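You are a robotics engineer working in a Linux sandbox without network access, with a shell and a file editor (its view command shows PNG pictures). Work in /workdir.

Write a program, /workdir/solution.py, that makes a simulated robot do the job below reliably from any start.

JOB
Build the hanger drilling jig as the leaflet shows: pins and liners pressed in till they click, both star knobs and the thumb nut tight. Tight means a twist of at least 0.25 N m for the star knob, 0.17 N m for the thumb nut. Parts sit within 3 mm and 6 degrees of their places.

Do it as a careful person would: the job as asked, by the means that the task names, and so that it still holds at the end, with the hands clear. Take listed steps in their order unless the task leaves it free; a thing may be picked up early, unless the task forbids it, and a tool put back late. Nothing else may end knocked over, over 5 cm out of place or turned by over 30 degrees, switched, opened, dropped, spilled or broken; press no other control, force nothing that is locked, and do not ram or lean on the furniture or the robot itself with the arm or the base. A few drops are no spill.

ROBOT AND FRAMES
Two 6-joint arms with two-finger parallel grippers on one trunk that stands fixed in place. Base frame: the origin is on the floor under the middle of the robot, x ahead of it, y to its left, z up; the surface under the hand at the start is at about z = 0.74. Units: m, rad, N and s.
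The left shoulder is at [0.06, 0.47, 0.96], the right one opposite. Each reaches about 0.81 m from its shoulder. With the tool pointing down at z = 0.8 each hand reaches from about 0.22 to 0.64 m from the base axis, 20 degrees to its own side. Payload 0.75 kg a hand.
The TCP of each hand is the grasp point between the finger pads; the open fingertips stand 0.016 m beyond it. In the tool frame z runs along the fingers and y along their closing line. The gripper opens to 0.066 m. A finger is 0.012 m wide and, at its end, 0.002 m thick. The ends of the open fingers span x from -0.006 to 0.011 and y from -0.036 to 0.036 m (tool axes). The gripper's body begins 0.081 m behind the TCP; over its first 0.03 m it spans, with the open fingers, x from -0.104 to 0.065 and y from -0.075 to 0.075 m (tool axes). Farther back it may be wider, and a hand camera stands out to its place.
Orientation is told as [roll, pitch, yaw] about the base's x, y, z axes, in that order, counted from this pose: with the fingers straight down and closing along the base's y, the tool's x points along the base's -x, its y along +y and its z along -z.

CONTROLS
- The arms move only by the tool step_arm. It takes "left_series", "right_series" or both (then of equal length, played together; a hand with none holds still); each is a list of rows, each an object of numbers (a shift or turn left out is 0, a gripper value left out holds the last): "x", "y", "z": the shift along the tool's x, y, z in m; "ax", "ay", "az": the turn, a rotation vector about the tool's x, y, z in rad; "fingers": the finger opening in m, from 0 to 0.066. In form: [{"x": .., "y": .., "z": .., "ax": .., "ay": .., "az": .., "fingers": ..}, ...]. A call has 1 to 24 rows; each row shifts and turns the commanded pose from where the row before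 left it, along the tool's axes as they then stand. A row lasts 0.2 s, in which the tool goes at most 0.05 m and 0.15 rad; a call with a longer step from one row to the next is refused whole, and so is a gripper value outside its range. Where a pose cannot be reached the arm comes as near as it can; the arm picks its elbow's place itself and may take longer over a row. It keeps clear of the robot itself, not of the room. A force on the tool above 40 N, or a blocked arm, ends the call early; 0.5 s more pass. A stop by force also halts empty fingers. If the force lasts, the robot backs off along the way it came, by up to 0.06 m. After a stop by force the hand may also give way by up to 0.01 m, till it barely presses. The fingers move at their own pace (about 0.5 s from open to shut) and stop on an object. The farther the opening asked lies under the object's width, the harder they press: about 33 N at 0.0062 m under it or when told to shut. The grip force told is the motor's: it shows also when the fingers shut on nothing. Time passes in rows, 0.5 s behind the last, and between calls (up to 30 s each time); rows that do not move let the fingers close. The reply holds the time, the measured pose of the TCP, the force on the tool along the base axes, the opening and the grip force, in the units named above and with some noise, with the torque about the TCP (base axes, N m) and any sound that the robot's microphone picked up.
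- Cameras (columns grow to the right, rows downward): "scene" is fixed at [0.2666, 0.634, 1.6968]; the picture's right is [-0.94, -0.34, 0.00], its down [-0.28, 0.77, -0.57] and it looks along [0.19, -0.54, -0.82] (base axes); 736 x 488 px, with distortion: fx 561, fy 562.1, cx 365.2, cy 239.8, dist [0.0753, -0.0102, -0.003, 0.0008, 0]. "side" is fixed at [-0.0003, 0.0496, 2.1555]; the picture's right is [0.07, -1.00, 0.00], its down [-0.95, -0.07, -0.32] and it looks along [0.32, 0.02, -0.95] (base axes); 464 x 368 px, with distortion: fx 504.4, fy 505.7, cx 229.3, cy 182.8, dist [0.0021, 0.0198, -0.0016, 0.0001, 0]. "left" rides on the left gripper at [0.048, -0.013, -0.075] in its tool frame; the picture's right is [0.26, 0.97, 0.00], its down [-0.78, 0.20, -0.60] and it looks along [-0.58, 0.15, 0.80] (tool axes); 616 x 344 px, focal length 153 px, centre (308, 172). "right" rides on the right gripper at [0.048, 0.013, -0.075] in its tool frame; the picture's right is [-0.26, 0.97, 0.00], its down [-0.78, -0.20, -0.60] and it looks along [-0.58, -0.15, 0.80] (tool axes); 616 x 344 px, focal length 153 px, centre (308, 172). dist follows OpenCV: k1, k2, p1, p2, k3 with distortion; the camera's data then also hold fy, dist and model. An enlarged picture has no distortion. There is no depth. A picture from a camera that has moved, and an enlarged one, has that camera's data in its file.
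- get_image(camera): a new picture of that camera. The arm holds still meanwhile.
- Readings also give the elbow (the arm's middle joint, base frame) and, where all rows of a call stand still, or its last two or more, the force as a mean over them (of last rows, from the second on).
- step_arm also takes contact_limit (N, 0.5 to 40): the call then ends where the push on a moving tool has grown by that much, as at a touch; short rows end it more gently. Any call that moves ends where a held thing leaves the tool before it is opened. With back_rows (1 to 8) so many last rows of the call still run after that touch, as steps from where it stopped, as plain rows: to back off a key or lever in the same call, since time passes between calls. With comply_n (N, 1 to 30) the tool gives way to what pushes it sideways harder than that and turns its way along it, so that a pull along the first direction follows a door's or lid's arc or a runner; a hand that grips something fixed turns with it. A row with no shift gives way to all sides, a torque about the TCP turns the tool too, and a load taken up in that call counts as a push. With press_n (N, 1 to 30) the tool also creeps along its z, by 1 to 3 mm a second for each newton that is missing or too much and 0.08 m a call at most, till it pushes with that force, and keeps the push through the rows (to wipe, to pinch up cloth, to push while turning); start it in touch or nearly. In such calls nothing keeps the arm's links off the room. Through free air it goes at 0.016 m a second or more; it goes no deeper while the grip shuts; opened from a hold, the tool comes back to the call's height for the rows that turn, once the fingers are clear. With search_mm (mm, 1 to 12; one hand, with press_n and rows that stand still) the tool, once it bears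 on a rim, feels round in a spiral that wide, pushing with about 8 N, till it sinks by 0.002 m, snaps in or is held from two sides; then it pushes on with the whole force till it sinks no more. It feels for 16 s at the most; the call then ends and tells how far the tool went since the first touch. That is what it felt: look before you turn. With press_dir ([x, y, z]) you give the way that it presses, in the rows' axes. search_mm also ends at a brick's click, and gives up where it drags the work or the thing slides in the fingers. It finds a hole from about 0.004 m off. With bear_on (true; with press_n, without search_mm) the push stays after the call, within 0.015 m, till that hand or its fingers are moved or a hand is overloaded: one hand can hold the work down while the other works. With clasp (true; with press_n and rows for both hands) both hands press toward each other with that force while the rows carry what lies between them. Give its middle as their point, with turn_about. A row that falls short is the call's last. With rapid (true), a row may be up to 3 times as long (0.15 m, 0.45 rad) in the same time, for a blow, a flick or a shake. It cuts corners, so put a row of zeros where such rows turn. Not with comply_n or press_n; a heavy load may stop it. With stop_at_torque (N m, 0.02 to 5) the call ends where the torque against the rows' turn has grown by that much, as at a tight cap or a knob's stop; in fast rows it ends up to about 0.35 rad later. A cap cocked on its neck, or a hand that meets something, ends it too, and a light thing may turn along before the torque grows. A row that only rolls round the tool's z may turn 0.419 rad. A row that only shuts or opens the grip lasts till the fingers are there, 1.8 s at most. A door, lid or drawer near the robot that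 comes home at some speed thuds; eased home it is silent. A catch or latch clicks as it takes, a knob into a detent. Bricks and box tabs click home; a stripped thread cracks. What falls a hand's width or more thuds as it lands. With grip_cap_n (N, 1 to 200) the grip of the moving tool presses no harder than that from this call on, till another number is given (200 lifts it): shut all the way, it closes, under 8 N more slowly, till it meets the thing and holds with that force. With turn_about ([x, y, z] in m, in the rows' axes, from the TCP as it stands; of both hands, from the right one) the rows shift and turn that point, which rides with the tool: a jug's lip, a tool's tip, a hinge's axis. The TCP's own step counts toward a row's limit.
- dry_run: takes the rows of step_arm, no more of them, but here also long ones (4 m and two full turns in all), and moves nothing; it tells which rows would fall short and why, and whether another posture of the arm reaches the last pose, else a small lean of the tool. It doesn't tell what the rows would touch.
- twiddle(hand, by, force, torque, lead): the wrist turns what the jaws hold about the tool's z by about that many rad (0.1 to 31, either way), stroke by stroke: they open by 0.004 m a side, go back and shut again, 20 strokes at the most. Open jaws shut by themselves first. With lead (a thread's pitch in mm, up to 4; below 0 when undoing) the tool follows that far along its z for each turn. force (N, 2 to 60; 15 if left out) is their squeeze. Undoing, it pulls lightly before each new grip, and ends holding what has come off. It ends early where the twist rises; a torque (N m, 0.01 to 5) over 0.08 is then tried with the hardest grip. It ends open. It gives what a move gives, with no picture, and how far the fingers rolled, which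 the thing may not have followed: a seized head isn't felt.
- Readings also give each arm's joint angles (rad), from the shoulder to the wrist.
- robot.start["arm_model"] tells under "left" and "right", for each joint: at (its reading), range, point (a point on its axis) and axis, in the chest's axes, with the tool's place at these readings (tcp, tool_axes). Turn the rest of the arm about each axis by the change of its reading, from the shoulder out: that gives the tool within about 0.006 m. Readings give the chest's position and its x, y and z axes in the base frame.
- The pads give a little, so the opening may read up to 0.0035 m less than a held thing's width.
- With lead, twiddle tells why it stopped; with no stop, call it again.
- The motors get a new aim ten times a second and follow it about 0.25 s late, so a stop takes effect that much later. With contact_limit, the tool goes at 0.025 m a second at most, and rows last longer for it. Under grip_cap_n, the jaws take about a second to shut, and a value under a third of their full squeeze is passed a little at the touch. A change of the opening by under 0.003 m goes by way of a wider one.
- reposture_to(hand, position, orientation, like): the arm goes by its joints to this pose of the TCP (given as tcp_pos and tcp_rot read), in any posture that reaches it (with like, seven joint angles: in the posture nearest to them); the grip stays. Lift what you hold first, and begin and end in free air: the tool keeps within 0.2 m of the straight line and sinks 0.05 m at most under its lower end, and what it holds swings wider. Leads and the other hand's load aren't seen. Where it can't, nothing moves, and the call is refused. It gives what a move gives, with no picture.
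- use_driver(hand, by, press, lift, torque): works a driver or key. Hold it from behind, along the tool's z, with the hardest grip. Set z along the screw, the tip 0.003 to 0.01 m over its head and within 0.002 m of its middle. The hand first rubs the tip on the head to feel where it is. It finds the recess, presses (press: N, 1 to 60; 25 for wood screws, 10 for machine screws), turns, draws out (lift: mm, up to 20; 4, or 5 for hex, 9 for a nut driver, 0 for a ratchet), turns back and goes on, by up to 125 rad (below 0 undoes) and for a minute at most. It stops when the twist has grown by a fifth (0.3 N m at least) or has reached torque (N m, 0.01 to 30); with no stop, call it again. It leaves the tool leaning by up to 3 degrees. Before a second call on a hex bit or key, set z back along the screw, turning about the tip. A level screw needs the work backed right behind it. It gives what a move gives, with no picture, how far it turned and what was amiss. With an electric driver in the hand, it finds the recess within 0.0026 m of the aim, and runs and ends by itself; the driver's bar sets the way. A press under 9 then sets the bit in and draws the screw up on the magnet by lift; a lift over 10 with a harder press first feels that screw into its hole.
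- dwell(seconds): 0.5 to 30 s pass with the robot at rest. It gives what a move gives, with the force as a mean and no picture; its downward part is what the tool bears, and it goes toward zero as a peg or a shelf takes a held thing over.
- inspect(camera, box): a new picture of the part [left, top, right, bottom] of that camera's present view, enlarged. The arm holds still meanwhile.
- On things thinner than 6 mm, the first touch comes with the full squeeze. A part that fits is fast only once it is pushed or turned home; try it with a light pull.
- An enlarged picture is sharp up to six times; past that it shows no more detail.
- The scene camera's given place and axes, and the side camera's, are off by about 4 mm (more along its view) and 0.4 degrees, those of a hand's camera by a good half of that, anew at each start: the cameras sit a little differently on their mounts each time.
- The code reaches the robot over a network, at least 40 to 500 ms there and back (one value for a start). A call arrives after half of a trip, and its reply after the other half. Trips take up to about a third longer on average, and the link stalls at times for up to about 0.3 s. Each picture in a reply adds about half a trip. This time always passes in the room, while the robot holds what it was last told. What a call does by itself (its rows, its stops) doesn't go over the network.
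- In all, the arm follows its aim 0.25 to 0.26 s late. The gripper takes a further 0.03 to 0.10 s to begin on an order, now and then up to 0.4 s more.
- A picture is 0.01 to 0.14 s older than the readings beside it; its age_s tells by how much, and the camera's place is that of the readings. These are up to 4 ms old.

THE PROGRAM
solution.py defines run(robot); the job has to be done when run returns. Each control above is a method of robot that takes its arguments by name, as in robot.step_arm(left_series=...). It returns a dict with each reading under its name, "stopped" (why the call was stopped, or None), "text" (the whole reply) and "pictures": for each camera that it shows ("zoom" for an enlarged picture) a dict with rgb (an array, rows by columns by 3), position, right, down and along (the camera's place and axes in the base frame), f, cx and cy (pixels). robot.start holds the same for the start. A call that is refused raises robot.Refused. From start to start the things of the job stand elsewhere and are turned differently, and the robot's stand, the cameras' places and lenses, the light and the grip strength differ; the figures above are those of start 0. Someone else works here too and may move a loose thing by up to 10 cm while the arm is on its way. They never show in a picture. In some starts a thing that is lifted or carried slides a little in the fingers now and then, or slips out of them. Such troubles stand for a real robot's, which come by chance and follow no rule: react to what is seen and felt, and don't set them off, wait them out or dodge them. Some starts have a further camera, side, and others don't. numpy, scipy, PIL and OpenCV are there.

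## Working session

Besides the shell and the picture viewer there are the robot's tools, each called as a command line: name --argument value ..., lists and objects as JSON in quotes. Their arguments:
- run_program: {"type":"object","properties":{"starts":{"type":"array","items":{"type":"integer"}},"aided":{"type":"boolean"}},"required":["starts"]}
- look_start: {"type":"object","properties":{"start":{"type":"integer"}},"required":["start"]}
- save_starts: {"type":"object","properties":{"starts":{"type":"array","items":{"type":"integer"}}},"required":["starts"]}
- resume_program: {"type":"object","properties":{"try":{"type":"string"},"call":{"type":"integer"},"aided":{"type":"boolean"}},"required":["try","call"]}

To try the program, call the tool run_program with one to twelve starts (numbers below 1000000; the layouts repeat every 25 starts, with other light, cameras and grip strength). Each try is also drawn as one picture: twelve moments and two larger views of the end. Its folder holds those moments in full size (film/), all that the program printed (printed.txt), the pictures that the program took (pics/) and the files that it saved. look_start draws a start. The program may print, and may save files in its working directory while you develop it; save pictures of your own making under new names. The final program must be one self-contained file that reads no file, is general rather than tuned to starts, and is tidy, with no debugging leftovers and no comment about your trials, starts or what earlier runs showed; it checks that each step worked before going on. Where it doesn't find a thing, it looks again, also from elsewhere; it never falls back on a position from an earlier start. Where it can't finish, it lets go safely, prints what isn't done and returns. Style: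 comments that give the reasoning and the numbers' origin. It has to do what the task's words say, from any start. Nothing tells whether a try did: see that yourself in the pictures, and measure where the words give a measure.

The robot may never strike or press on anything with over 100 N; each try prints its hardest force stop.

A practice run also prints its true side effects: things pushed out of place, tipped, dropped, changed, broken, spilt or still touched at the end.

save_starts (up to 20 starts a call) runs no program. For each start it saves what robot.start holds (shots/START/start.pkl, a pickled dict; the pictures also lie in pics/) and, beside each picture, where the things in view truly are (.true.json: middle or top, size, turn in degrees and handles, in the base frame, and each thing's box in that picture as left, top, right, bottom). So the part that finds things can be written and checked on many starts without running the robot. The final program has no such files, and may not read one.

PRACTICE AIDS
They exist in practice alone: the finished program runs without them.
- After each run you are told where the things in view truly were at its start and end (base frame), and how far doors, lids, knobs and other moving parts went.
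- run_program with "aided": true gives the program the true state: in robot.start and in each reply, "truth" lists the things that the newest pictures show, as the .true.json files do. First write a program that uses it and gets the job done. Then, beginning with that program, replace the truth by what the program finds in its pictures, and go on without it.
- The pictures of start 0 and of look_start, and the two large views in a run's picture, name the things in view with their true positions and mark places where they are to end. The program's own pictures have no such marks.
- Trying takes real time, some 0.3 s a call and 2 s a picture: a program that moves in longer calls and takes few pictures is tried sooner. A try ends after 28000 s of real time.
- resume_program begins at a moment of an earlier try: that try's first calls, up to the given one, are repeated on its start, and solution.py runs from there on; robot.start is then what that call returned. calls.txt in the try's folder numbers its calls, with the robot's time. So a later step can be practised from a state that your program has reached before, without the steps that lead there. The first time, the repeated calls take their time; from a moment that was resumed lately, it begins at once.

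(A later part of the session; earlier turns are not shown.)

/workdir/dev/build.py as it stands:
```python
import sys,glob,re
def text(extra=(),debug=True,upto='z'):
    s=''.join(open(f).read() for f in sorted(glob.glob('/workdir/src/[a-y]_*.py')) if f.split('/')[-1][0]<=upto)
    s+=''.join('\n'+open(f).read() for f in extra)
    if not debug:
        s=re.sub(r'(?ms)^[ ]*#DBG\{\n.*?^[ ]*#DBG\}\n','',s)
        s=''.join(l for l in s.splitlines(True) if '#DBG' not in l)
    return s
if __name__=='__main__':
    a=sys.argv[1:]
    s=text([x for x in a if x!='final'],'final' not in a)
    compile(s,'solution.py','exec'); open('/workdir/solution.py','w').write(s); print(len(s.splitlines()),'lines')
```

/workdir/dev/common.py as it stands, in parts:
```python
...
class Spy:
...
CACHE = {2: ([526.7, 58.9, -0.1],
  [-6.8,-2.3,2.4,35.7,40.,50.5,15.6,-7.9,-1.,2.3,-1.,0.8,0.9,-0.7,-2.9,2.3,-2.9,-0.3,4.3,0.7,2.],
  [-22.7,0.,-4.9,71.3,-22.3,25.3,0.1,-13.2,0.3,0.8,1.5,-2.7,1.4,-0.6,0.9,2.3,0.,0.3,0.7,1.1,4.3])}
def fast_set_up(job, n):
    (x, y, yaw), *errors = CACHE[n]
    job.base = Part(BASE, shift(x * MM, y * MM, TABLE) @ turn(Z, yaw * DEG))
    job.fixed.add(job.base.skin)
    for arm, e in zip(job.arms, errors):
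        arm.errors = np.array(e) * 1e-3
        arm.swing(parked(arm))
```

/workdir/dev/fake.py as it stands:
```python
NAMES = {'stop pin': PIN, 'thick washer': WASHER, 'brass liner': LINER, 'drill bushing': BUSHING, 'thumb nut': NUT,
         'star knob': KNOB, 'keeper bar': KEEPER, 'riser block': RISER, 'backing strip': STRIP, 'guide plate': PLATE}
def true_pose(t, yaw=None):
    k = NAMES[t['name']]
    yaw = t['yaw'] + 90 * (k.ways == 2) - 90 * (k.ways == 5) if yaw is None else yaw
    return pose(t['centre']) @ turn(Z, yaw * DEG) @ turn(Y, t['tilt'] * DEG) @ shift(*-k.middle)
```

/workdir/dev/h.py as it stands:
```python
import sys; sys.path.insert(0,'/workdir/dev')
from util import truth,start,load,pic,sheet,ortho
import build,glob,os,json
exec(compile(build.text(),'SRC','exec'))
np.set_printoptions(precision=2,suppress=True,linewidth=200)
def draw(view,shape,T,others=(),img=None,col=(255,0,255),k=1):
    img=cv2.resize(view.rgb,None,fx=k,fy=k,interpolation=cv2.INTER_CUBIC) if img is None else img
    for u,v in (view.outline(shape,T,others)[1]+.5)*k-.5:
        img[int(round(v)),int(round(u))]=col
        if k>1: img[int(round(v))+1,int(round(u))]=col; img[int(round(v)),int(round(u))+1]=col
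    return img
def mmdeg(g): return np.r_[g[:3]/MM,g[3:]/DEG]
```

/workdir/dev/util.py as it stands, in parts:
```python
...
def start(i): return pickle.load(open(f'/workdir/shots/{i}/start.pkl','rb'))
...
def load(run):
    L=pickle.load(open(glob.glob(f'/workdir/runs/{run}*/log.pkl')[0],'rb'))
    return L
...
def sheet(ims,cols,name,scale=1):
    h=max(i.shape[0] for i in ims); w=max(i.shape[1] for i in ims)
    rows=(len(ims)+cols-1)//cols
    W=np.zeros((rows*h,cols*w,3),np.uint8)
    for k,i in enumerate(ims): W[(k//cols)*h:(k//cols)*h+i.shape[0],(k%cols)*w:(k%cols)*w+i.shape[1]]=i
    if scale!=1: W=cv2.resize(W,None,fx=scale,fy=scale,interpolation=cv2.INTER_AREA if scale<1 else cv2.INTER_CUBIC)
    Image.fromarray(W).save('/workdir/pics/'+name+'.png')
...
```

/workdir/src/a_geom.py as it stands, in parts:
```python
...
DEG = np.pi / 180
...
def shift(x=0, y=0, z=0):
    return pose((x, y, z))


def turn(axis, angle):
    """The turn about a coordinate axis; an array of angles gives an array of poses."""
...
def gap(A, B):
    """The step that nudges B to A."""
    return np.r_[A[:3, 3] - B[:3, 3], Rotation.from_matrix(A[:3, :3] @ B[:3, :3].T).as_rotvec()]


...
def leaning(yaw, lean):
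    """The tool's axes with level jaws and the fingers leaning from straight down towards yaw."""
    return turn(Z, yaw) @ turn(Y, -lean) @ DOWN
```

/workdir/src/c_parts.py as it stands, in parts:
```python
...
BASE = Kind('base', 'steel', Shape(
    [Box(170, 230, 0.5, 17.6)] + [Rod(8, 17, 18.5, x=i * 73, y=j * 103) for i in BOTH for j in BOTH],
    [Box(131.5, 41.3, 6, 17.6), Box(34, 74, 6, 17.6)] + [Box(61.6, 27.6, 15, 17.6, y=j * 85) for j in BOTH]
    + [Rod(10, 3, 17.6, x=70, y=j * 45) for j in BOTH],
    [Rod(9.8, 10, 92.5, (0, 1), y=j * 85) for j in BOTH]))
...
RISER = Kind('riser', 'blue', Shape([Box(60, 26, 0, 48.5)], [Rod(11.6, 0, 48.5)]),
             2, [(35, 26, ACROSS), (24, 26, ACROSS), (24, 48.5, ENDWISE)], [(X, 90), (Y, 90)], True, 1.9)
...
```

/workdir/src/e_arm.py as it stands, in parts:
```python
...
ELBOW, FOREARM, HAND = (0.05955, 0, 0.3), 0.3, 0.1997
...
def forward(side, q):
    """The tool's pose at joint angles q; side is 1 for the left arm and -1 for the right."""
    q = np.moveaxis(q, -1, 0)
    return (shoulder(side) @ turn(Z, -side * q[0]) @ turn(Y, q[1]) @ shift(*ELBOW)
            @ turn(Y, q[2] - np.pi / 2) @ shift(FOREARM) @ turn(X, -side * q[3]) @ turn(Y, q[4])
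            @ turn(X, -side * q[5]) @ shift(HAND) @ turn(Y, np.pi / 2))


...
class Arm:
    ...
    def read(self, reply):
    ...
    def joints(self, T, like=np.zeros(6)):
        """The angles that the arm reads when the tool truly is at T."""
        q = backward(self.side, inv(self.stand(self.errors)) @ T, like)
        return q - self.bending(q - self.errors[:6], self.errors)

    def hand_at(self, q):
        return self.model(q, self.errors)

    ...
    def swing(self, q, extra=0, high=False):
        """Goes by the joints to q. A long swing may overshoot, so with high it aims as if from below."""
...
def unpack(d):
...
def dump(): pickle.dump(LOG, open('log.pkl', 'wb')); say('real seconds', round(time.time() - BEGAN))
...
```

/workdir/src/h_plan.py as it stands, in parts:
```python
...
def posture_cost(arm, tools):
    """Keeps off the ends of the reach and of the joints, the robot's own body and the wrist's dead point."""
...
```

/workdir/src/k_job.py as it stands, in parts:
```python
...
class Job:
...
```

```bash
cd /workdir; cat runs/024_start2/printed.txt | cut -c1-175 | head -130
```

```text
   4.8 move stop pin left cost 6.3 True [596.8 103.8 746.2]
   7.3 pick stop pin left lean 15 q [ 0.9  0.5  1.7 -0.3  0.8  1.2] seen [-0.4 -0.4 -0.3 -0.  -0.2  0. ] 0.52
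  10.5   gripped 14.6 33.2 off [-0.4 -0.3  1.  -0.  -0.1  0.1]
  11.7   place cost 1.9
  14.5   held [ 0.5  0.2 -0.2 -0.  -0.1  0. ] 0.79 130 or [ 0.5  0.2 -0.2 -0.  -0.1  0. ] 0.79 opening 14.6
  14.5   holder [ 0.3 -0.3 -0.1 -0.   0.  -0.1] 0.83 273
  17.8     peck [-0. -0.] [ 0.7 -0.3  4.1 -0.4 -0.3  0.1] F [11.8 -7.2  7.2] M [1.8 3.5 0.6] w 14.6
  18.8     down [ 0.6 -0.2  4.1 -0.2 -0.1 -0.1] F [-18.5  12.8   6.4] M [ 0.6 -0.2  0.9] w 14.6
  19.8     F9 [ 0.8 -0.4  3.  -0.3  0.   0.1] F [ 6.  -4.4 13.6] M [1.4 1.  0.7]
  20.8    >> None ['heard: snap']
  20.8     F13 [-0.3  0.5 -0.8 -0.1  0.5  0. ] F [-5.4  5.  15.8] M [-1.3 -1.6 -0.8]
  23.0   holder [ 0.4 -0.2  0.2  0.  -0.  -0. ] 0.87 226
  23.0   CHECK [ 0.2 -0.1 -0.8 -1.2 -0.6 -0. ] 0.54 157
  23.0    truth [0.59, 0.115, 0.766] 41.0 2
  23.0 move stop pin left cost 7.0 True [596.6  13.8 746.2]
  25.7 pick stop pin left lean 40 q [ 1.   0.9  1.  -0.3  0.4  0.3] seen [-1.2 -0.4 -0.3 -0.1 -0.1  0. ] 0.67
  29.9   gripped 14.6 33.4 off [ 0.1  0.1 -2.1  0.2  0.2 -0.2]
  31.3   place cost 2.4
  34.2   held [ 0.1 -0.3 -0.4  0.5 -0.6 -0.8] 0.81 153 or [ 0.1 -0.3 -0.4  0.5 -0.7 -0.8] 0.81 opening 14.6
  34.2   holder [ 0.4  0.4 -0.1  0.   0.   0.1] 0.82 61
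  39.2     peck [-0. -0.] [ 0.6 -1.1  6.3  0.  -0.1 -0.2] F [-13.4  13.4   7. ] M [ 2.8  2.4 -0.1] w 14.6
  40.2     down [ 2.  -2.1  5.3 -0.5 -0.4 -0.1] F [-3.   1.8  9.6] M [2.7 2.2 0.3] w 14.6
  42.3   holder [ 0.4  0.2  1.   0.  -0.2  0. ] 0.86 260
  42.3   CHECK [ 0.3 -0.3  6.4  1.3  0.8  0. ] 0.60 161
  42.3    truth [0.592, 0.024, 0.772] 11.0 6
  50.6     F9 [-1.4  0.8 -2.   0.6  0.4 -0.2] F [ 1.5 -1.1 13.1] M [-1.4 -0.2  0.6]
  51.6    >> None ['heard: snap']
  51.6     F14 [-3.1  1.9 -6.   1.1  1.1 -0.4] F [11.3 -8.8 15. ] M [-0.5  1.1  0.7]
  53.8   holder [-0.1  0.1  0.4  0.1 -0.1 -0. ] 0.77 199
  53.8   CHECK [ 0.2  0.  -0.6 -0.1 -0.2 -0. ] 0.67 157
  53.8    truth [0.59, 0.025, 0.766] 10.0 1
  53.8 move backing strip left cost 8.8 True [526.7  58.9 746. ]
  55.8 pick backing strip left lean -10 q [0.8 0.5 1.8 0.1 0.9 0.3] seen [-0.5  0.1 -0.  -0.  -0.1 -0.3] 0.98
  59.0   gripped 38.7 33.2 off [-0.3  0.6  0.3  0.1 -0.   0.1]
  60.2   place cost 3.3
  64.8   held [-0.5  0.   0.7 -0.1  0.4  0.2] 0.96 117 or [-0.5  0.1  0.9 -0.5  0.4  0.2] 0.96 opening 38.7
  64.8   holder [ 0.4  0.2 -0.1  0.1 -0.1 -0. ] 0.84 525
  68.1     peck [-0. -0.] [ 1.7 -1.3 11.3 -0.3 -0.6 -0.2] F [ 1.1 -1.4  9.9] M [ 1.   3.3 -1.3] w 38.7
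  71.1     peck [-0. -0.] [ 0.4 -0.2  5.4 -0.1 -0.1 -0.2] F [-12.3  10.8   5. ] M [-0.1 -0.5 -0.7] w 38.7
  72.1     down [ 1.5 -1.   5.3 -0.2 -0.4 -0.1] F [ 3.6 -4.  10.2] M [4.8 3.2 1.4] w 38.7
  75.9     jiggled [-2.4 -0.   2.3 -0.6  0.8  0.2] F [-11.8  11.4   5.1] M [-1.   1.2  0. ] w 38.7
  79.8     jiggled [-2.5  0.5 -0.5 -0.3  1.  -0. ] F [-12.3  11.1   2.1] M [-1.6  0.1 -0.3] w 38.7
  81.8   holder [ 0.2 -0.1  0.1  0.1 -0.1 -0. ] 0.86 653
  81.8   CHECK [-0.  -0.2  1.5  0.1 -0.5  0. ] 0.96 178
  81.8    truth [0.52, 0.07, 0.752] -90.0 0
  81.8 move riser left cost 1.2 True [526.8 143.9 755. ]
  86.5 pick riser left lean 0 q [ 0.4  0.   2.4 -0.   0.6  1.4] seen [ 0.8  1.1 -0.8 -0.4 -0.2 -0.3] 0.84
  88.7    >> stopped in row 5 (left hand): the force on the tool passed its limit at 46 N (the readings are from after the stop); the commanded pose is now the measured one []
  89.7    >> stopped (left hand): the force on the tool passed its limit at 57 N (the readings are from after the stop); the commanded pose is now the measured one ['stopped (
  90.7    >> stopped (left hand): the force on the tool passed its limit at 50 N (the readings are from after the stop); the commanded pose is now the measured one ['stopped (
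  91.7    >> stopped (left hand): the force on the tool passed its limit at 55 N (the readings are from after the stop); the commanded pose is now the measured one ['stopped (
  92.7   gripped 0.0 23.7 off [13.2 -5.8 21.4 -1.3 -2.4  0.6]
Trying again: the fingers missed the riser.
  95.7 refound riser [307.9 357.4 739.8] 1.0
  95.7 move riser left cost 1.6 True [526.8 143.9 755. ]
  98.5 pick riser left lean 0 q [ 0.4  0.1  2.4 -0.   0.6  1.4] seen [ 0.4  0.9 -0.9 -0.2 -0.3  0.2] 0.81
 100.2    >> stopped in row 5 (left hand): the force on the tool passed its limit at 49 N (the readings are from after the stop); the commanded pose is now the measured one []
 101.3    >> stopped (left hand): the force on the tool passed its limit at 53 N (the readings are from after the stop); the commanded pose is now the measured one ['stopped (
 102.3    >> stopped (left hand): the force on the tool passed its limit at 53 N (the readings are from after the stop); the commanded pose is now the measured one ['stopped (
 103.3    >> stopped (left hand): the force on the tool passed its limit at 57 N (the readings are from after the stop); the commanded pose is now the measured one ['stopped (
 104.3   gripped 0.0 23.1 off [16.4 -8.  43.4 -1.3 -2.9  0.4]
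Trying again: the fingers missed the riser.
 107.1 refound riser [311.9 355.4 739.8] 1.0
 107.1 move riser left cost 1.4 True [526.8 143.9 755. ]
 109.9 pick riser left lean -5 q [0.3 0.  2.4 0.1 0.6 1.2] seen [ 0.2  0.9 -0.7 -0.2 -0.3 -0.1] 0.77
 111.8    >> stopped in row 5 (left hand): the force on the tool passed its limit at 46 N (the readings are from after the stop); the commanded pose is now the measured one []
 112.9    >> stopped (left hand): the force on the tool passed its limit at 65 N (the readings are from after the stop); the commanded pose is now the measured one ['stopped (
 113.9    >> stopped (left hand): the force on the tool passed its limit at 46 N (the readings are from after the stop); the commanded pose is now the measured one ['stopped (
 115.0    >> stopped (left hand): the force on the tool passed its limit at 50 N (the readings are from after the stop); the commanded pose is now the measured one ['stopped (
 116.0   gripped 0.0 20.6 off [10.4 -4.8 21.9 -1.6 -2.1  0.5]
Trying again: the fingers missed the riser.
 118.8 refound riser [315.9 353.4 739.8] 1.0
 118.8 move riser left cost 1.7 True [526.8 143.9 755. ]
 121.7 pick riser left lean 0 q [ 0.4  0.1  2.4 -0.   0.6  1.4] seen [ 0.8  0.2 -1.  -0.5 -0.1  0.3] 0.83
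 123.6    >> stopped in row 5 (left hand): the force on the tool passed its limit at 46 N (the readings are from after the stop); the commanded pose is now the measured one []
 124.7    >> stopped (left hand): the force on the tool passed its limit at 58 N (the readings are from after the stop); the commanded pose is now the measured one ['stopped (
 125.7    >> stopped (left hand): the force on the tool passed its limit at 49 N (the readings are from after the stop); the commanded pose is now the measured one ['stopped (
 126.8    >> stopped (left hand): the force on the tool passed its limit at 54 N (the readings are from after the stop); the commanded pose is now the measured one ['stopped (
 127.8   gripped 0.0 25.4 off [10.3 -5.4 21.5 -1.2 -2.   0.3]
Trying again: the fingers missed the riser.
 130.6 refound riser [317.9 352.4 739.8] 1.0
 130.6 move riser left cost 1.4 True [526.8 143.9 755. ]
 133.2 pick riser left lean 0 q [ 0.4  0.1  2.4 -0.   0.6  1.4] seen [ 1.   0.1 -0.8 -0.2 -0.2 -0.3] 0.80
 135.1    >> stopped in row 5 (left hand): the force on the tool passed its limit at 47 N (the readings are from after the stop); the commanded pose is now the measured one []
 136.2    >> stopped (left hand): the force on the tool passed its limit at 48 N (the readings are from after the stop); the commanded pose is now the measured one ['stopped (
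 137.2    >> stopped (left hand): the force on the tool passed its limit at 53 N (the readings are from after the stop); the commanded pose is now the measured one ['stopped (
 138.2    >> stopped (left hand): the force on the tool passed its limit at 52 N (the readings are from after the stop); the commanded pose is now the measured one ['stopped (
 139.2   gripped 0.0 22.7 off [14.3 -7.2 43.  -1.3 -3.1  0.5]
Trying again: the fingers missed the riser.
 142.0 refound riser [323.9 348.4 739.8] 1.0
 142.0 move riser left cost 1.7 True [526.8 143.9 755. ]
 145.0 pick riser left lean 10 q [ 0.6  0.1  2.4 -0.3  0.6  1.7] seen [ 0.8  0.9 -1.2 -0.5 -0.2  0.2] 0.87
 146.8    >> stopped in row 6 (left hand): the force on the tool passed its limit at 57 N (the readings are from after the stop); the commanded pose is now the measured one []
 147.8    >> stopped (left hand): the force on the tool passed its limit at 57 N (the readings are from after the stop); the commanded pose is now the measured one ['stopped (
 148.8    >> stopped (left hand): the force on the tool passed its limit at 50 N (the readings are from after the stop); the commanded pose is now the measured one ['stopped (
 149.9    >> stopped (left hand): the force on the tool passed its limit at 48 N (the readings are from after the stop); the commanded pose is now the measured one ['stopped (
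 150.9   gripped 0.0 25.9 off [18.2 -9.  45.  -0.9 -4.2  0.1]
Trying again: the fingers missed the riser.
 153.7 refound riser [329.9 346.4 739.8] 1.0
 153.7 move riser left cost 3.0 True [526.8 143.9 755. ]
 156.6 pick riser left lean 10 q [ 0.5  0.1  2.4 -0.3  0.6  1.7] seen [ 1.3  0.6 -1.1 -0.5 -0.2  0. ] 0.87
 158.3    >> stopped in row 5 (left hand): the force on the tool passed its limit at 50 N (the readings are from after the stop); the commanded pose is now the measured one []
 159.4    >> stopped (left hand): the force on the tool passed its limit at 52 N (the readings are from after the stop); the commanded pose is now the measured one ['stopped (
 160.4    >> stopped (left hand): the force on the tool passed its limit at 50 N (the readings are from after the stop); the commanded pose is now the measured one ['stopped (
 161.4    >> stopped (left hand): the force on the tool passed its limit at 55 N (the readings are from after the stop); the commanded pose is now the measured one ['stopped (
 162.4   gripped 0.0 25.0 off [12.5 -9.8 44.2 -0.8 -3.2  0.2]
Trying again: the fingers missed the riser.
 165.3 refound riser [340.9 341.4 739.8] 1.0
 165.3 move riser left cost 2.2 True [526.8 143.9 755. ]
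 168.2 pick riser left lean 5 q [ 0.5  0.1  2.3 -0.2  0.6  1.6] seen [ 0.5  0.6 -1.1 -0.5 -0.2 -0.1] 0.88
 170.0    >> stopped in row 5 (left hand): the force on the tool passed its limit at 59 N (the readings are from after the stop); the commanded pose is now the measured one []
 171.0    >> stopped (left hand): the force on the tool passed its limit at 49 N (the readings are from after the stop); the commanded pose is now the measured one ['stopped (
 172.0    >> stopped (left hand): the force on the tool passed its limit at 49 N (the readings are from after the stop); the commanded pose is now the measured one ['stopped (
 173.1    >> stopped (left hand): the force on the tool passed its limit at 53 N (the readings are from after the stop); the commanded pose is now the measured one ['stopped (
 174.8   gripped 0.0 24.9 off [13.8 -7.1 44.  -1.2 -3.   0.5]
Trying again: the fingers missed the riser.
 177.6 refound riser [344.9 340.4 739.8] 1.0
 177.6 move riser left cost 1.8 True [526.8 143.9 755. ]
 180.5 pick riser left lean -5 q [0.4 0.1 2.3 0.1 0.7 1.2] seen [ 0.5  0.2 -0.6 -0.3 -0.2  0.5] 0.81
 184.6   gripped 25.7 32.8 off [ 1.7 -0.1  0.1  0.2 -0.1 -0. ]
 186.0   place cost 0.1
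 190.2   held [ 0.3  0.6 -0.3 -0.5  0.   0.4] 0.81 182 or [-1.8  0.4 -1.  -0.3 -2.7  0.3] 0.88 opening 25.7
 190.2   holder [ 0.1 -0.4 -0.3 -0.  -0.   0.1] 0.77 244
 194.3     peck [-0. -0.] [ 0.9 -1.6 78.4 -0.6 -0.5 -0. ] F [12.7 -7.7 11.1] M [2.6 3.8 0.7] w 25.7
 196.8     peck [-0. -0.] [ 2.   0.6 65.7 -0.3 -0.1  0.4] F [13.9 -9.  -0.3] M [0.8 0.3 1.2] w 25.7
 200.5     down [ 2.1  0.   2.2 -0.3 -0.3  0.6] F [ 7.8 -4.5  8.3] M [2.6 4.1 0.8] w 25.7
 204.3     jiggled [ 0.8 -0.   0.3 -0.4 -0.1  0.3] F [ 4.7 -3.6  1.4] M [-0.5  3.3 -0.1] w 25.7
 206.6   holder [ 0.2 -0.2 -0.3 -0.  -0.   0.2] 0.74 344
 206.6   CHECK [-0.6 -0.5 -0.3 -0.4  0.1  0. ] 0.87 223
 206.6    truth [0.519, 0.155, 0.779] -90.0 0
```

```bash
cd /workdir; cat runs/024_start2/printed.txt | cut -c1-175 | sed -n 131,165p; cat > /tmp/a.py <<'E'
exec(open('/workdir/dev/h.py').read())
exec(open('/workdir/dev/fake.py').read()); exec(open('/workdir/dev/common.py').read())
L=load('024')
class R: start=start(2)
arm=Arm(R,'left'); arm.errors=np.array(CACHE[2][1])*1e-3
for e in L:
    if e['tag']=='swing' and e['arm']=='left' and (e['t']<100 or 180<e['t']<215):
        print('%.1f'%e['t'],e['want'],mmdeg(gap(arm.hand_at(e['got']),arm.hand_at(e['want'])))[:3],(e['got']-e['want'])*1e3,(e['got']-e['aim'])*1e3,np.sign(e['want']-e['was'])[:3])
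E
python3 /tmp/a.py; ls runs/024_start2/film
```

```text
 206.6 move riser left cost 10.3 True [526.6 -26.1 755. ]
 210.5 pick riser left lean -40 q [0.4 0.6 1.8 0.3 1.4 0.3] seen [ 0.   1.5 -0.9  1.3  0.  -0.3] 0.89
 213.3   gripped 25.7 33.2 off [ 0.1 -0.   0.5  0.2 -0.4  0. ]
 214.5   place cost 4.2
 218.3   held [-1.3  0.8  0.8 -0.1  0.2 -0.2] 0.87 164 or [-1.3  1.2  1.1 -0.2  0.5 -0.8] 0.86 opening 25.7
 218.3   holder [ 0.3  0.6 -0.5 -0.1  0.   0. ] 0.76 139
 222.6     peck [-0. -0.] [ 5.  -0.9 77.3  0.1 -1.8 -0.5] F [ 2.  -3.4  7.6] M [ 0.   0.4 -0.5] w 25.7
 226.7     peck [-0. -0.] [ 4.5 -0.6 77.3  0.3 -1.3 -0.3] F [ 3.5 -6.1  6.7] M [1.3 1.8 0.1] w 25.7
 230.8     peck [-0. -0.] [ 3.3  0.4 77.4  0.3 -1.1 -0.1] F [-4.   5.5  7. ] M [1.7 1.8 0.4] w 25.7
 235.0     peck [-0. -0.] [ 5.3 -0.2 77.4  0.1 -1.9 -0.2] F [ 4.7 -9.7  8. ] M [1.8 2.  0.8] w 25.7
 236.0   held [ 0.3  0.1  0.3 -0.1  0.2 -0.4] 0.87 160 or [ 0.3  0.1  0.4 -0.1  0.4 -0.5] 0.88 opening 25.7
 236.0   holder [-0.5  0.1  0.4 -0.1 -0.  -0.1] 0.74 157
 239.8     peck [-0. -0.] [ 4.5 -0.7 76.5  0.2 -1.4 -0.1] F [ 0.9 -0.5  5.7] M [1.8 0.6 0.8] w 25.7
 244.2     peck [-0. -0.] [ 3.7  0.1 76.2  0.1 -1.1 -0.2] F [-0.2 -1.6  5.3] M [0.7 0.5 1.9] w 25.7
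 248.1     peck [-0. -0.] [ 3.9  0.  76.4  0.2 -1.1 -0.1] F [-6.2  9.7  4.3] M [1.5 1.6 0.5] w 25.7
 251.4     peck [-0. -0.] [ 3.5  0.4 76.3  0.2 -1.3 -0.2] F [ 0.  -2.3  4.5] M [0.9 1.8 0.3] w 25.7
 252.4   held [ 0.1  0.   0.1  0.   0.2 -0. ] 0.87 160 or [ 0.1 -0.   0.4  0.1 -0.5  0. ] 0.91 opening 25.7
 252.4   holder [ 0.1  0.3 -0.3 -0.1  0.   0.1] 0.77 107
 255.3     peck [-0. -0.] [ 3.8 -0.4 76.9  0.3 -1.5 -0.5] F [-6.8 10.   5.8] M [1.6 0.  0.4] w 25.7
 258.5     peck [-0. -0.] [ 3.9 -0.5 76.8 -0.1 -1.2 -0.1] F [ 1.  -3.1  6.1] M [1.4 1.6 0.5] w 25.7
 262.5     peck [-0. -0.] [ 4.3 -0.3 76.8  0.1 -1.4 -0. ] F [ 3.4 -4.1  6.7] M [1.1 1.8 0.5] w 25.7
 266.5     peck [-0. -0.] [ 3.2  0.5 77.   0.4 -1.2 -0.2] F [-9.9 13.9  5.7] M [1.  1.2 0.4] w 25.7
 267.5   held [ 0.  -0.   0.1  0.   0.1 -0. ] 0.87 161 or [ 0.1 -0.   0.3  0.1 -0.7  0.1] 0.90 opening 25.7
Trying again: the riser would not go in.
 268.8   place cost 1.7
Trying again: the left arm refused a move (it found no way there; nothing moved).
 273.3   place cost 1.7
Trying again: the left arm refused a move (it found no way there; nothing moved).
 275.4   place cost 1.7
Trying again: the left arm refused a move (it found no way there; nothing moved).
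 277.5   place cost 1.7
Trying again: the left arm refused a move (it found no way there; nothing moved).
 279.6   place cost 1.7
Trying again: the left arm refused a move (it found no way there; nothing moved).
 281.7   place cost 1.7
2.4 [-0.46 -0.6   2.18  0.    1.57 -0.01] [-0.44 -0.59  0.48] [ 4.25 -2.26 -0.32 -2.    2.55 -0.75] [ 8.25 10.82  0.68 -2.46  0.55  5.25] [-1. -1.  1.]
7.3 [ 0.92  0.51  1.72 -0.35  0.76  1.21] [ 1.87 -4.95 12.13] [  1.11 -23.83  -5.19   7.34   0.04  -0.79] [-2.89  6.5  15.81  9.34  4.04 -6.79] [ 1.  1. -1.]
13.3 [ 0.7   0.82  1.03 -0.13  0.97  0.32] [ 2.9  -1.2  17.54] [ -3.24 -28.11  -2.24   6.01   2.64  -5.42] [ 0.76 10.84 19.37  2.82  1.29  0.59] [-1.  1. -1.]
14.5 [ 0.61  1.04  0.73 -0.03  1.07 -0.06] [ 5.38  1.34 19.29] [ -6.06 -31.71   2.36  -1.87   1.26   1.84] [-2.06  9.6  23.98 -5.64 -0.11  7.85] [-1.  1. -1.]
24.7 [ 0.89  0.85  0.96 -0.21  0.58  0.21] [-1.56 -5.66  4.86] [  8.08   1.95 -13.59  -7.36  -2.4   12.11] [ 4.08 40.52  7.41 -5.36  1.6   6.11] [ 1. -1.  1.]
25.7 [ 0.96  0.95  1.02 -0.26  0.45  0.28] [ 0.64 -9.61 27.06] [  7.11 -30.38 -14.95   0.6   -1.34   3.21] [ 3.11  8.07  6.05  2.6   2.66 -2.79] [1. 1. 1.]
28.9 [ 0.96  1.01  1.02 -0.3   0.38  0.32] [ 0.57  0.7  -2.13] [  0.24   5.15  -4.23 -10.41   4.15   6.39] [  3.91  12.18  16.77 -12.07   4.35  12.39] [-1.  1. -1.]
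32.3 [ 0.96  0.84  1.02 -0.26  0.45  0.27] [-0.69 -1.25 -0.41] [ 1.71  2.78 -3.74  1.27  0.38 -5.1 ] [ 5.71 42.02 18.04 -0.43  3.48 -2.75] [-1. -1. -1.]
33.3 [ 0.8   0.85  1.01 -0.22  0.43  0.21] [8.69 8.42 7.78] [-18.24 -12.56   3.39   5.42  -3.8   -4.28] [-14.24  26.82  25.17   2.14   1.82   1.73] [-1.  1. -1.]
34.2 [ 0.74  0.98  1.   -0.2   0.43  0.19] [ 5.6   0.36 19.53] [ -6.48 -29.2    1.68   3.96  -1.66  -4.07] [-2.48 10.48 23.4   0.61  1.7   1.94] [-1.  1. -1.]
36.9 [ 0.74  1.    0.98 -0.22  0.45  0.19] [ 0.09  0.91 -2.88] [-0.96  5.32 -2.7   0.21  2.6   4.04] [-4.96 45.19 -0.98  2.93  8.01 -1.94] [ 1. -1.  1.]
37.8 [ 0.74  1.    0.98 -0.22  0.45  0.19] [-1.51  0.11 -2.57] [ 1.48  2.56  0.99  0.36  3.44 -8.69] [-3.   45.09  1.36  0.5  10.15 -2.68] [ 1. -1.  1.]
43.7 [ 0.7   0.93  0.98  0.08  0.5  -0.22] [ 3.04 -0.57  2.47] [ -2.12   4.3  -13.7   -0.78   1.55   1.89] [ 1.88 43.04  7.3  -4.78  0.23  7.89] [-1. -1.  1.]
46.9 [ 0.7   0.97  0.99  0.09  0.45 -0.23] [0.65 1.02 1.55] [-1.44 -2.43 -1.75 -3.76  6.28  4.64] [-5.44 18.91 19.25 -1.76  4.28 -1.36] [ 1.  1. -1.]
47.8 [ 0.7   0.97  0.99  0.09  0.45 -0.23] [-0.9   1.48 -3.44] [-0.5  -0.02 11.35 -0.07 -9.01  1.4 ] [-5.22  5.87 12.35 -4.07 -5.01  7.4 ] [1. 1. 1.]
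48.6 [ 0.7   0.97  0.99  0.09  0.45 -0.23] [-1.6  -0.45 -2.26] [  0.26   3.15  -1.1   11.21   5.42 -11.85] [-4.69 24.47 19.9  10.07  3.42 -9.06] [ 1.  1. -1.]
55.8 [0.76 0.48 1.86 0.05 0.92 0.3 ] [ 7.07 -6.4   3.75] [ -0.21  -0.22 -20.53  -0.33  -6.2   -0.85] [-4.21 28.17  0.47  1.67 -8.2  -6.85] [ 1. -1.  1.]
61.2 [0.76 0.33 1.84 0.05 0.91 0.24] [ 1.44 -0.53  1.03] [-0.22  1.89 -7.36 -3.52  5.41  5.76] [-3.5  30.53 14.09 -1.81  3.5  11.75] [ 1. -1. -1.]
63.8 [ 0.78  0.8   0.93 -0.14  1.1  -2.11] [-0.52 -4.66 16.76] [  7.81 -23.36  -7.48  -5.9    2.86   0.44] [ 3.81 15.88 14.16 -2.68  1.56  6.47] [ 1.  1. -1.]
64.8 [ 0.78  1.02  0.83 -0.17  1.12 -2.37] [ 2.92 -3.4  19.02] [  0.39 -36.44   9.67   0.23  -5.48  -0.08] [ 4.39  4.32 31.24  3.55 -7.08  5.92] [-1.  1. -1.]
69.7 [ 0.78  1.04  0.81 -0.16  1.13 -2.37] [-0.55 -0.23 -1.54] [ 0.24  2.16  0.75  2.15 -1.88 -0.07] [-1.71 43.05  2.32  5.46  2.5  -1.35] [ 1. -1.  1.]
83.5 [ 0.71  0.7   1.13 -0.12  1.07 -1.62] [ 4.88 -3.64  5.44] [ -1.11   1.57 -18.28   1.25  -6.66   0.27] [ 2.89 38.28  2.72 -2.75 -2.66 -5.73] [-1. -1.  1.]
86.5 [ 0.41  0.03  2.45 -0.03  0.62  1.42] [ 9.25 -4.45  3.8 ] [ -0.67   3.26 -24.72   5.08   0.21  -6.54] [  3.33  21.32  -3.72   1.08   4.21 -12.54] [-1. -1.  1.]
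89.7 [ 0.4   0.16  2.48 -0.02  0.46  1.39] [ 8.96 -4.75 20.98] [ -3.48 -63.76 -29.91  14.85  70.19   7.34] [  0.52 -61.11 -28.91  16.03  74.19  13.34] [-1.  1.  1.]
90.7 [ 0.4   0.16  2.48 -0.02  0.46  1.39] [ 9.97 -4.97 21.22] [ -2.57 -65.07 -29.15  11.22  64.31   9.19] [ -6.57 -94.3  -43.11  20.65 103.41  18.85] [1. 1. 1.]
91.7 [ 0.4   0.16  2.48 -0.02  0.46  1.39] [11.3  -5.64 21.26] [ -2.94 -65.22 -28.8   13.56  56.24   9.77] [  -8.22 -126.99  -57.33   28.6   127.49   24.03] [1. 1. 1.]
94.7 [ 0.4   0.09  2.45 -0.01  0.51  1.39] [ 0.6  -0.35  0.27] [ 1.83 -0.29 -1.05 -3.85 -0.95  5.99] [ 1.83 10.22  9.95 -4.85  0.05  5.99] [0. 0. 0.]
96.8 [ 0.4   0.    2.44 -0.02  0.56  1.39] [ 1.79 -0.61  0.49] [-0.95  3.99 -7.81  1.12  4.72 -1.68] [-2.72 22.15 13.19  0.58  4.95 -1.76] [ 1. -1.  1.]
97.6 [ 0.41  0.03  2.45 -0.03  0.59  1.4 ] [ 9.39 -3.64  8.  ] [  1.14 -15.5  -19.35  -5.67   1.62   9.51] [-2.86  2.62  1.65 -3.67 -0.38  3.51] [1. 1. 1.]
98.5 [ 0.41  0.07  2.45 -0.03  0.59  1.4 ] [ 9.57 -4.45  7.5 ] [  1.8  -15.36 -19.11  -1.32   0.16   4.68] [ 5.8   2.92  1.89 -5.32  2.83 10.68] [-1.  1.  1.]
180.5 [0.35 0.15 2.28 0.1  0.69 1.24] [ 5.93 -3.38  7.17] [  5.79 -19.19  -7.54  -3.78  -5.46   4.41] [ 9.79  2.01 13.46 -7.78 -2.93 10.41] [-1.  1.  1.]
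183.2 [0.35 0.26 2.31 0.13 0.55 1.21] [ 0.87 -1.03  0.74] [ 1.25 -0.36 -3.7   2.07  2.88 -2.6 ] [ 5.25  2.96 14.62  1.3   0.88 -2.78] [-1.  1. -1.]
186.9 [0.36 0.09 2.22 0.08 0.77 1.25] [ 1.5  -0.17  0.94] [ 0.34 -1.45 -2.31 -2.98 -2.15  7.89] [-3.66 22.58 20.62 -4.26 -3.71 13.82] [ 1. -1. -1.]
189.3 [0.59 0.86 0.74 0.02 1.54 0.55] [ 0.9  -0.85 17.75] [ -0.06 -34.06   4.27   1.03  -1.81   0.48] [-4.06  9.19 27.74  1.87 -4.1   6.47] [ 1.  1. -1.]
190.2 [0.6  0.9  0.71 0.02 1.56 0.54] [ 2.4  -0.64 18.92] [ -1.32 -34.48   1.15  -0.54  -1.89   3.  ] [-5.32  9.17 24.57  0.37 -4.46  9.  ] [ 1.  1. -1.]
192.9 [0.59 0.96 0.64 0.04 1.62 0.54] [-0.82 -0.43 -1.76] [0.96 2.76 0.88 1.42 0.14 4.9 ] [ 4.96 46.9   4.24 -0.14 -1.58 -1.11] [-1. -1.  1.]
207.7 [0.58 0.91 0.73 0.06 1.53 0.53] [ 3.32 -3.68  5.47] [  0.55  -0.64 -17.62   4.86  -4.74   0.08] [ 4.55 39.01  3.38  0.86 -0.74  6.08] [-1. -1.  1.]
209.6 [0.43 0.57 1.68 0.29 1.39 0.35] [ 7.69 -3.57  2.71] [  0.93  -1.   -21.16  -1.07  -6.16  -2.24] [ 4.93 30.13 -0.16 -5.07 -2.16  3.76] [-1. -1.  1.]
210.5 [0.42 0.57 1.78 0.31 1.38 0.33] [ 9.59 -3.93  4.02] [  0.37  -5.03 -25.72  -1.65  -2.56  -6.35] [ 4.37 24.65 -4.72 -5.65  1.44 -0.35] [-1.  1.  1.]
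00_0s.png
01_25s.png
02_42s.png
03_65s.png
04_92s.png
05_107s.png
06_126s.png
07_142s.png
08_165s.png
09_201s.png
10_237s.png
11_293s.png
```

```bash
cd /workdir; cat > /tmp/a.py <<'E'
exec(open('/workdir/dev/h.py').read())
exec(open('/workdir/dev/fake.py').read()); exec(open('/workdir/dev/common.py').read())
L=load('024')
class R: start=start(2)
arm=Arm(R,'left'); arm.errors=np.array(CACHE[2][1])*1e-3
for e in L:
    if e['tag']=='swing' and e['arm']=='left' and (214<e['t']<240 or 266<e['t']<276):
        print('%.1f'%e['t'],e['want'],mmdeg(gap(arm.hand_at(e['got']),arm.hand_at(e['want'])))[:3],(e['got']-e['want'])*1e3,np.sign(e['want']-e['was'])[:3])
    if e['tag']=='settle' and 214<e['t']<240: print('   settle',e['tries'],mmdeg(e['off']))
    if e['tag']=='travel' and 266<e['t']<276: print('   travel',e['start'],e['q'],e['stops'],e['raised'],e['room'][::8]*1e3, arm.hand_at(e['q'])[:3,3], arm.hand_at(e['start'])[:3,3])
ims=[]
base=shift(.5267,.0589,.74)@turn(Z,-.1*DEG)
for e in L:
    if e['tag']=='held' and e['kind']=='riser':
        v=unpack(e['view']); v.rgb=np.clip(255*(v.rgb/255.)**.7,0,255).astype(np.uint8)
        ims.append(draw(v,RISER.shape,e['T'],img=draw(v,BASE.shape,base,[(RISER.shape,e['T'])],col=(0,255,0))))
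sheet(ims[:4],2,'a')
E
python3 /tmp/a.py
```

```text
216.9 [ 0.83  0.66  1.05 -0.39  1.15 -1.28] [-0.94 -1.76 -0.16] [  7.99   0.93   2.27 -16.19  -2.67   4.69] [ 1.  1. -1.]
218.3 [ 1.01  0.98  0.73 -0.69  1.06 -1.99] [-0.67 -5.81 24.32] [  7.22 -34.84  -0.69 -10.07  -6.44   4.31] [ 1.  1. -1.]
221.0 [ 1.01  0.98  0.74 -0.68  1.05 -1.99] [ 0.92 -0.18 -1.05] [  0.47   1.33   4.39 -10.03  -7.63  -1.61] [-1. -1. -1.]
   settle 1 [-0.92  0.18  1.05 -0.33  0.45  0.45]
224.3 [ 1.01  0.98  0.74 -0.68  1.05 -1.99] [1.29 0.29 0.63] [  0.16   0.7    0.33 -10.41  -2.11  -1.26] [-1.  1. -1.]
225.1 [ 1.01  0.98  0.74 -0.68  1.05 -1.99] [ 0.84 -0.27  0.23] [-0.09  3.46 -6.12 -2.94  1.54 -2.23] [-1. -1. -1.]
   settle 1 [-0.84  0.27 -0.23 -0.11  0.19  0.07]
228.3 [ 1.01  0.98  0.74 -0.68  1.05 -1.99] [ 2.13 -0.61  1.09] [  0.05   3.37  -4.87 -12.29  -4.18   2.01] [-1. -1. -1.]
229.2 [ 1.01  0.98  0.74 -0.68  1.05 -1.99] [ 0.39  0.41 -0.94] [ 0.63 -0.51  6.64 -8.8  -5.03  4.66] [-1. -1.  1.]
   settle 1 [-0.39 -0.41  0.94 -0.19  0.33  0.08]
232.4 [ 1.01  0.98  0.74 -0.68  1.05 -1.99] [ 2.1   1.44 -2.73] [ -1.15   5.38   2.67 -14.49  -4.24   7.39] [ 1. -1.  1.]
233.2 [ 1.01  0.98  0.74 -0.68  1.05 -1.99] [ 1.   -0.01  2.51] [-0.53  1.1  -9.24 -1.14  6.14 -5.73] [ 1. -1. -1.]
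   settle 1 [-1.    0.01 -2.51 -0.11  0.18  0.02]
238.1 [ 1.01  0.98  0.73 -0.68  1.06 -2.  ] [ 1.04  0.45 -1.23] [  0.55   3.82  -0.05 -10.97  -1.35   1.91] [-1.  1.  1.]
   settle 1 [-1.04 -0.45  1.23 -0.39  0.43  0.09]
   travel [ 1.01  0.97  0.72 -0.71  1.08 -2.02] [ 1.27  0.43  2.19 -1.26  0.66 -0.89] (0.02, 0.98) 0.09239992618162145 [20.84  0.09 50.86 32.88 -9.5  10.1 ] [0.3  0.15 0.79] [ 0.52 -0.02  0.9 ]
269.8 [ 1.01  0.86  0.75 -0.72  1.07 -2.  ] [ 4.49 -1.62  7.16] [ -1.84   5.99 -24.7  -13.12  -1.19   0.28] [ 1. -1.  1.]
272.2 [ 1.27  0.35  2.16 -1.25  0.67 -0.91] [ 3.83 -8.59  3.84] [ -0.42   7.11 -23.99 -12.5    2.14   8.13] [ 1. -1.  1.]
   travel [ 1.27  0.32  2.13 -1.21  0.69 -0.98] [ 1.27  0.43  2.19 -1.26  0.66 -0.89] (np.float64(0.7000000000000001),) 0.07432715479622733 [30.7  19.39  7.89 -3.36 -0.16 10.1 ] [0.3  0.15 0.79] [0.31 0.12 0.85]
274.2 [ 1.27  0.32  2.17 -1.24  0.67 -0.92] [ 3.9  -8.88  7.35] [ -1.46  -2.75 -24.48  -3.48   2.22  -4.41] [1. 1. 1.]
   travel [ 1.27  0.28  2.14 -1.2   0.69 -1.  ] [ 1.27  0.43  2.19 -1.26  0.66 -0.89] (np.float64(0.8),) 0.0746273174361195 [40.91 27.56 14.04  0.62  1.88 10.1 ] [0.3  0.15 0.79] [0.31 0.12 0.86]
```

View /workdir/pics/a.png

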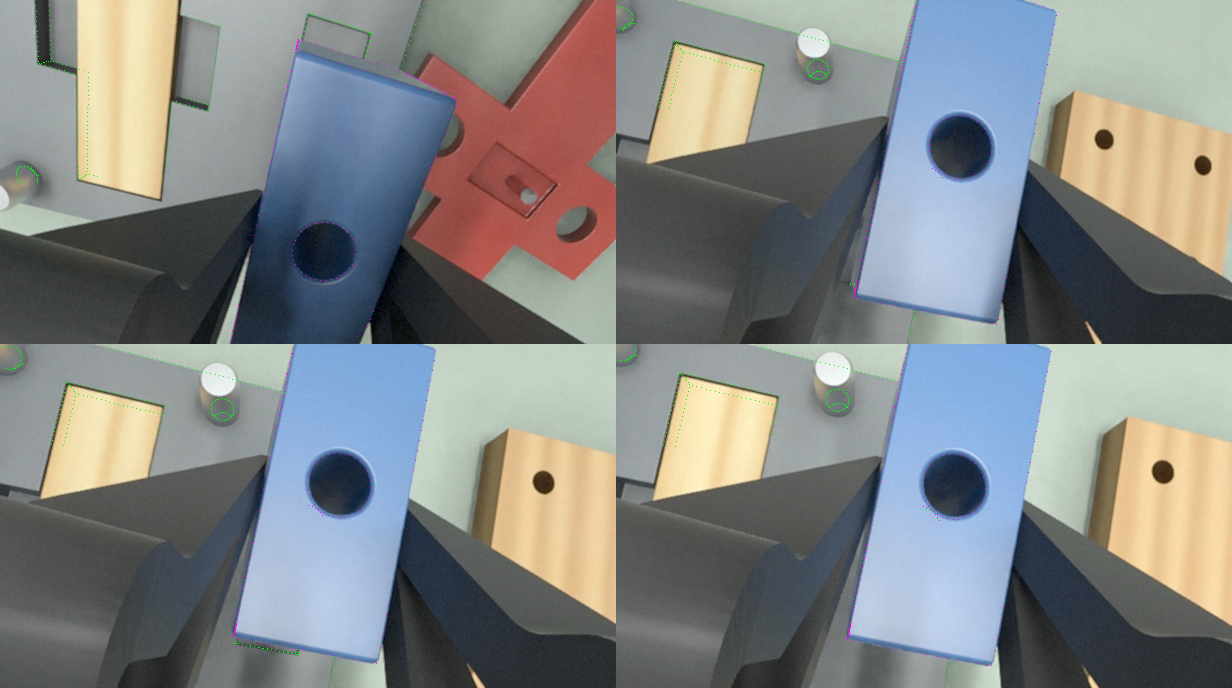

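```bash
cd /workdir; cat > dev/x9.py <<'E'
def dry(arm, q):
    T = forward(arm.side, q)
    g = gap(inv(arm.command) @ T, np.eye(4))
    r = arm.robot.dry_run(**{arm.name + '_series': [dict(zip(('x', 'y', 'z', 'ax', 'ay', 'az'), g.tolist()))]})
    return r['text']
def run(robot):
    job = Job(Spy(robot))
    fast_set_up(job, 2); arm = job.arms[0]
    arm.swing(np.array([1.27, 0.1, 2.1, -1.25, .67, -.91]))
    q = np.array([1.27, 0.43, 2.19, -1.26, 0.66, -0.89])
    print(dry(arm, q))
    for q1 in (.3, .36, .4, .43):
        try: arm.swing(np.array([1.27, q1, 2.19, -1.26, 0.66, -0.89]), high=True); print(q1, 'ok')
        except Mishap as m: print(q1, m)
    arm.swing(np.array([1.0, 0.1, 1.9, 0, 1., 0.]))
    rng = np.random.default_rng(0); out = []
    while len(out) < 260:
        T = shift(rng.uniform(.25, .45), rng.uniform(-.2, .6), rng.uniform(.755, .85)) @ leaning(rng.uniform(-np.pi, np.pi), rng.uniform(-45, 50) * DEG)
        if not np.isfinite(posture_cost(arm, T[None])[0]): continue
        q = arm.joints(T); w = T[:3, 3] - HAND * T[:3, 2]
        if w[0] > .27 and q[2] < 2.2: continue
        out.append((q, T, dry(arm, q)))
    pickle.dump(out, open('dry.pkl', 'wb'))
E
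python3 dev/build.py dev/fake.py dev/common.py dev/x9.py
```

```text
1518 lines
```

run_program --starts '[2]' --aided true

```text
start 2: the program ran to its end; ended at 35 s after 269 calls; force stops 0; side effects: none; picture: runs/025_start2/film.png
truly, at the start (base frame, m): backing strip middle [0.324, 0.209, 0.746], turned 70.0 degrees; guide plate middle [0.532, 0.259, 0.758], turned -15.0 degrees; riser block middle [0.297, 0.369, 0.764], turned -29.0 degrees; thick washer middle [0.324, -0.042, 0.744], turned 168.0 degrees; drill bushing middle [0.336, 0.109, 0.758], turned 138.0 degrees; riser block middle [0.32, 0.285, 0.764], turned -82.0 degrees; thick washer middle [0.317, -0.207, 0.744], turned -135.0 degrees; drill bushing middle [0.331, -0.272, 0.758], turned 37.0 degrees; keeper bar middle [0.398, -0.076, 0.751], turned -11.0 degrees; stop pin middle [0.382, 0.136, 0.76], turned 83.0 degrees; star knob middle [0.514, -0.273, 0.754], turned -38.0 degrees; brass liner middle [0.4, -0.178, 0.75], turned -135.0 degrees; stop pin middle [0.483, -0.071, 0.76], turned 0.0 degrees; star knob middle [0.317, 0.017, 0.754], turned 98.0 degrees; brass liner middle [0.371, 0.005, 0.75], turned -107.0 degrees; thumb nut middle [0.324, -0.131, 0.749], turned 83.0 degrees
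truly, at the end (base frame, m): backing strip middle [0.324, 0.209, 0.746], turned 70.0 degrees; guide plate middle [0.532, 0.259, 0.758], turned -15.0 degrees; riser block middle [0.297, 0.369, 0.764], turned -29.0 degrees; thick washer middle [0.324, -0.042, 0.744], turned 168.0 degrees; drill bushing middle [0.336, 0.109, 0.758], turned 138.0 degrees; riser block middle [0.32, 0.285, 0.764], turned -82.0 degrees; thick washer middle [0.317, -0.207, 0.744], turned -135.0 degrees; drill bushing middle [0.331, -0.272, 0.758], turned 37.0 degrees; keeper bar middle [0.398, -0.076, 0.751], turned -11.0 degrees; stop pin middle [0.382, 0.136, 0.76], turned 83.0 degrees; star knob middle [0.514, -0.273, 0.754], turned -38.0 degrees; brass liner middle [0.4, -0.178, 0.75], turned -135.0 degrees; stop pin middle [0.483, -0.071, 0.76], turned 0.0 degrees; star knob middle [0.317, 0.017, 0.754], turned 98.0 degrees; brass liner middle [0.371, 0.005, 0.75], turned -107.0 degrees; thumb nut middle [0.324, -0.131, 0.749], turned 83.0 degrees
left hand would fall short: row 1 (row 1: the arm would meet the robot's body; short by 0.047 m and 0.105 rad; no clear posture reaches the last pose from here; it does with the tool turned by [0.035, 0.262, 0.0] rad about the base axes)
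0.3 ok
0.36 the left arm refused a move (it found no way there; nothing moved)
0.4 the left arm refused a move (it found no way there; nothing moved)
0.43 the left arm refused a move (it found no way there; nothing moved)
```

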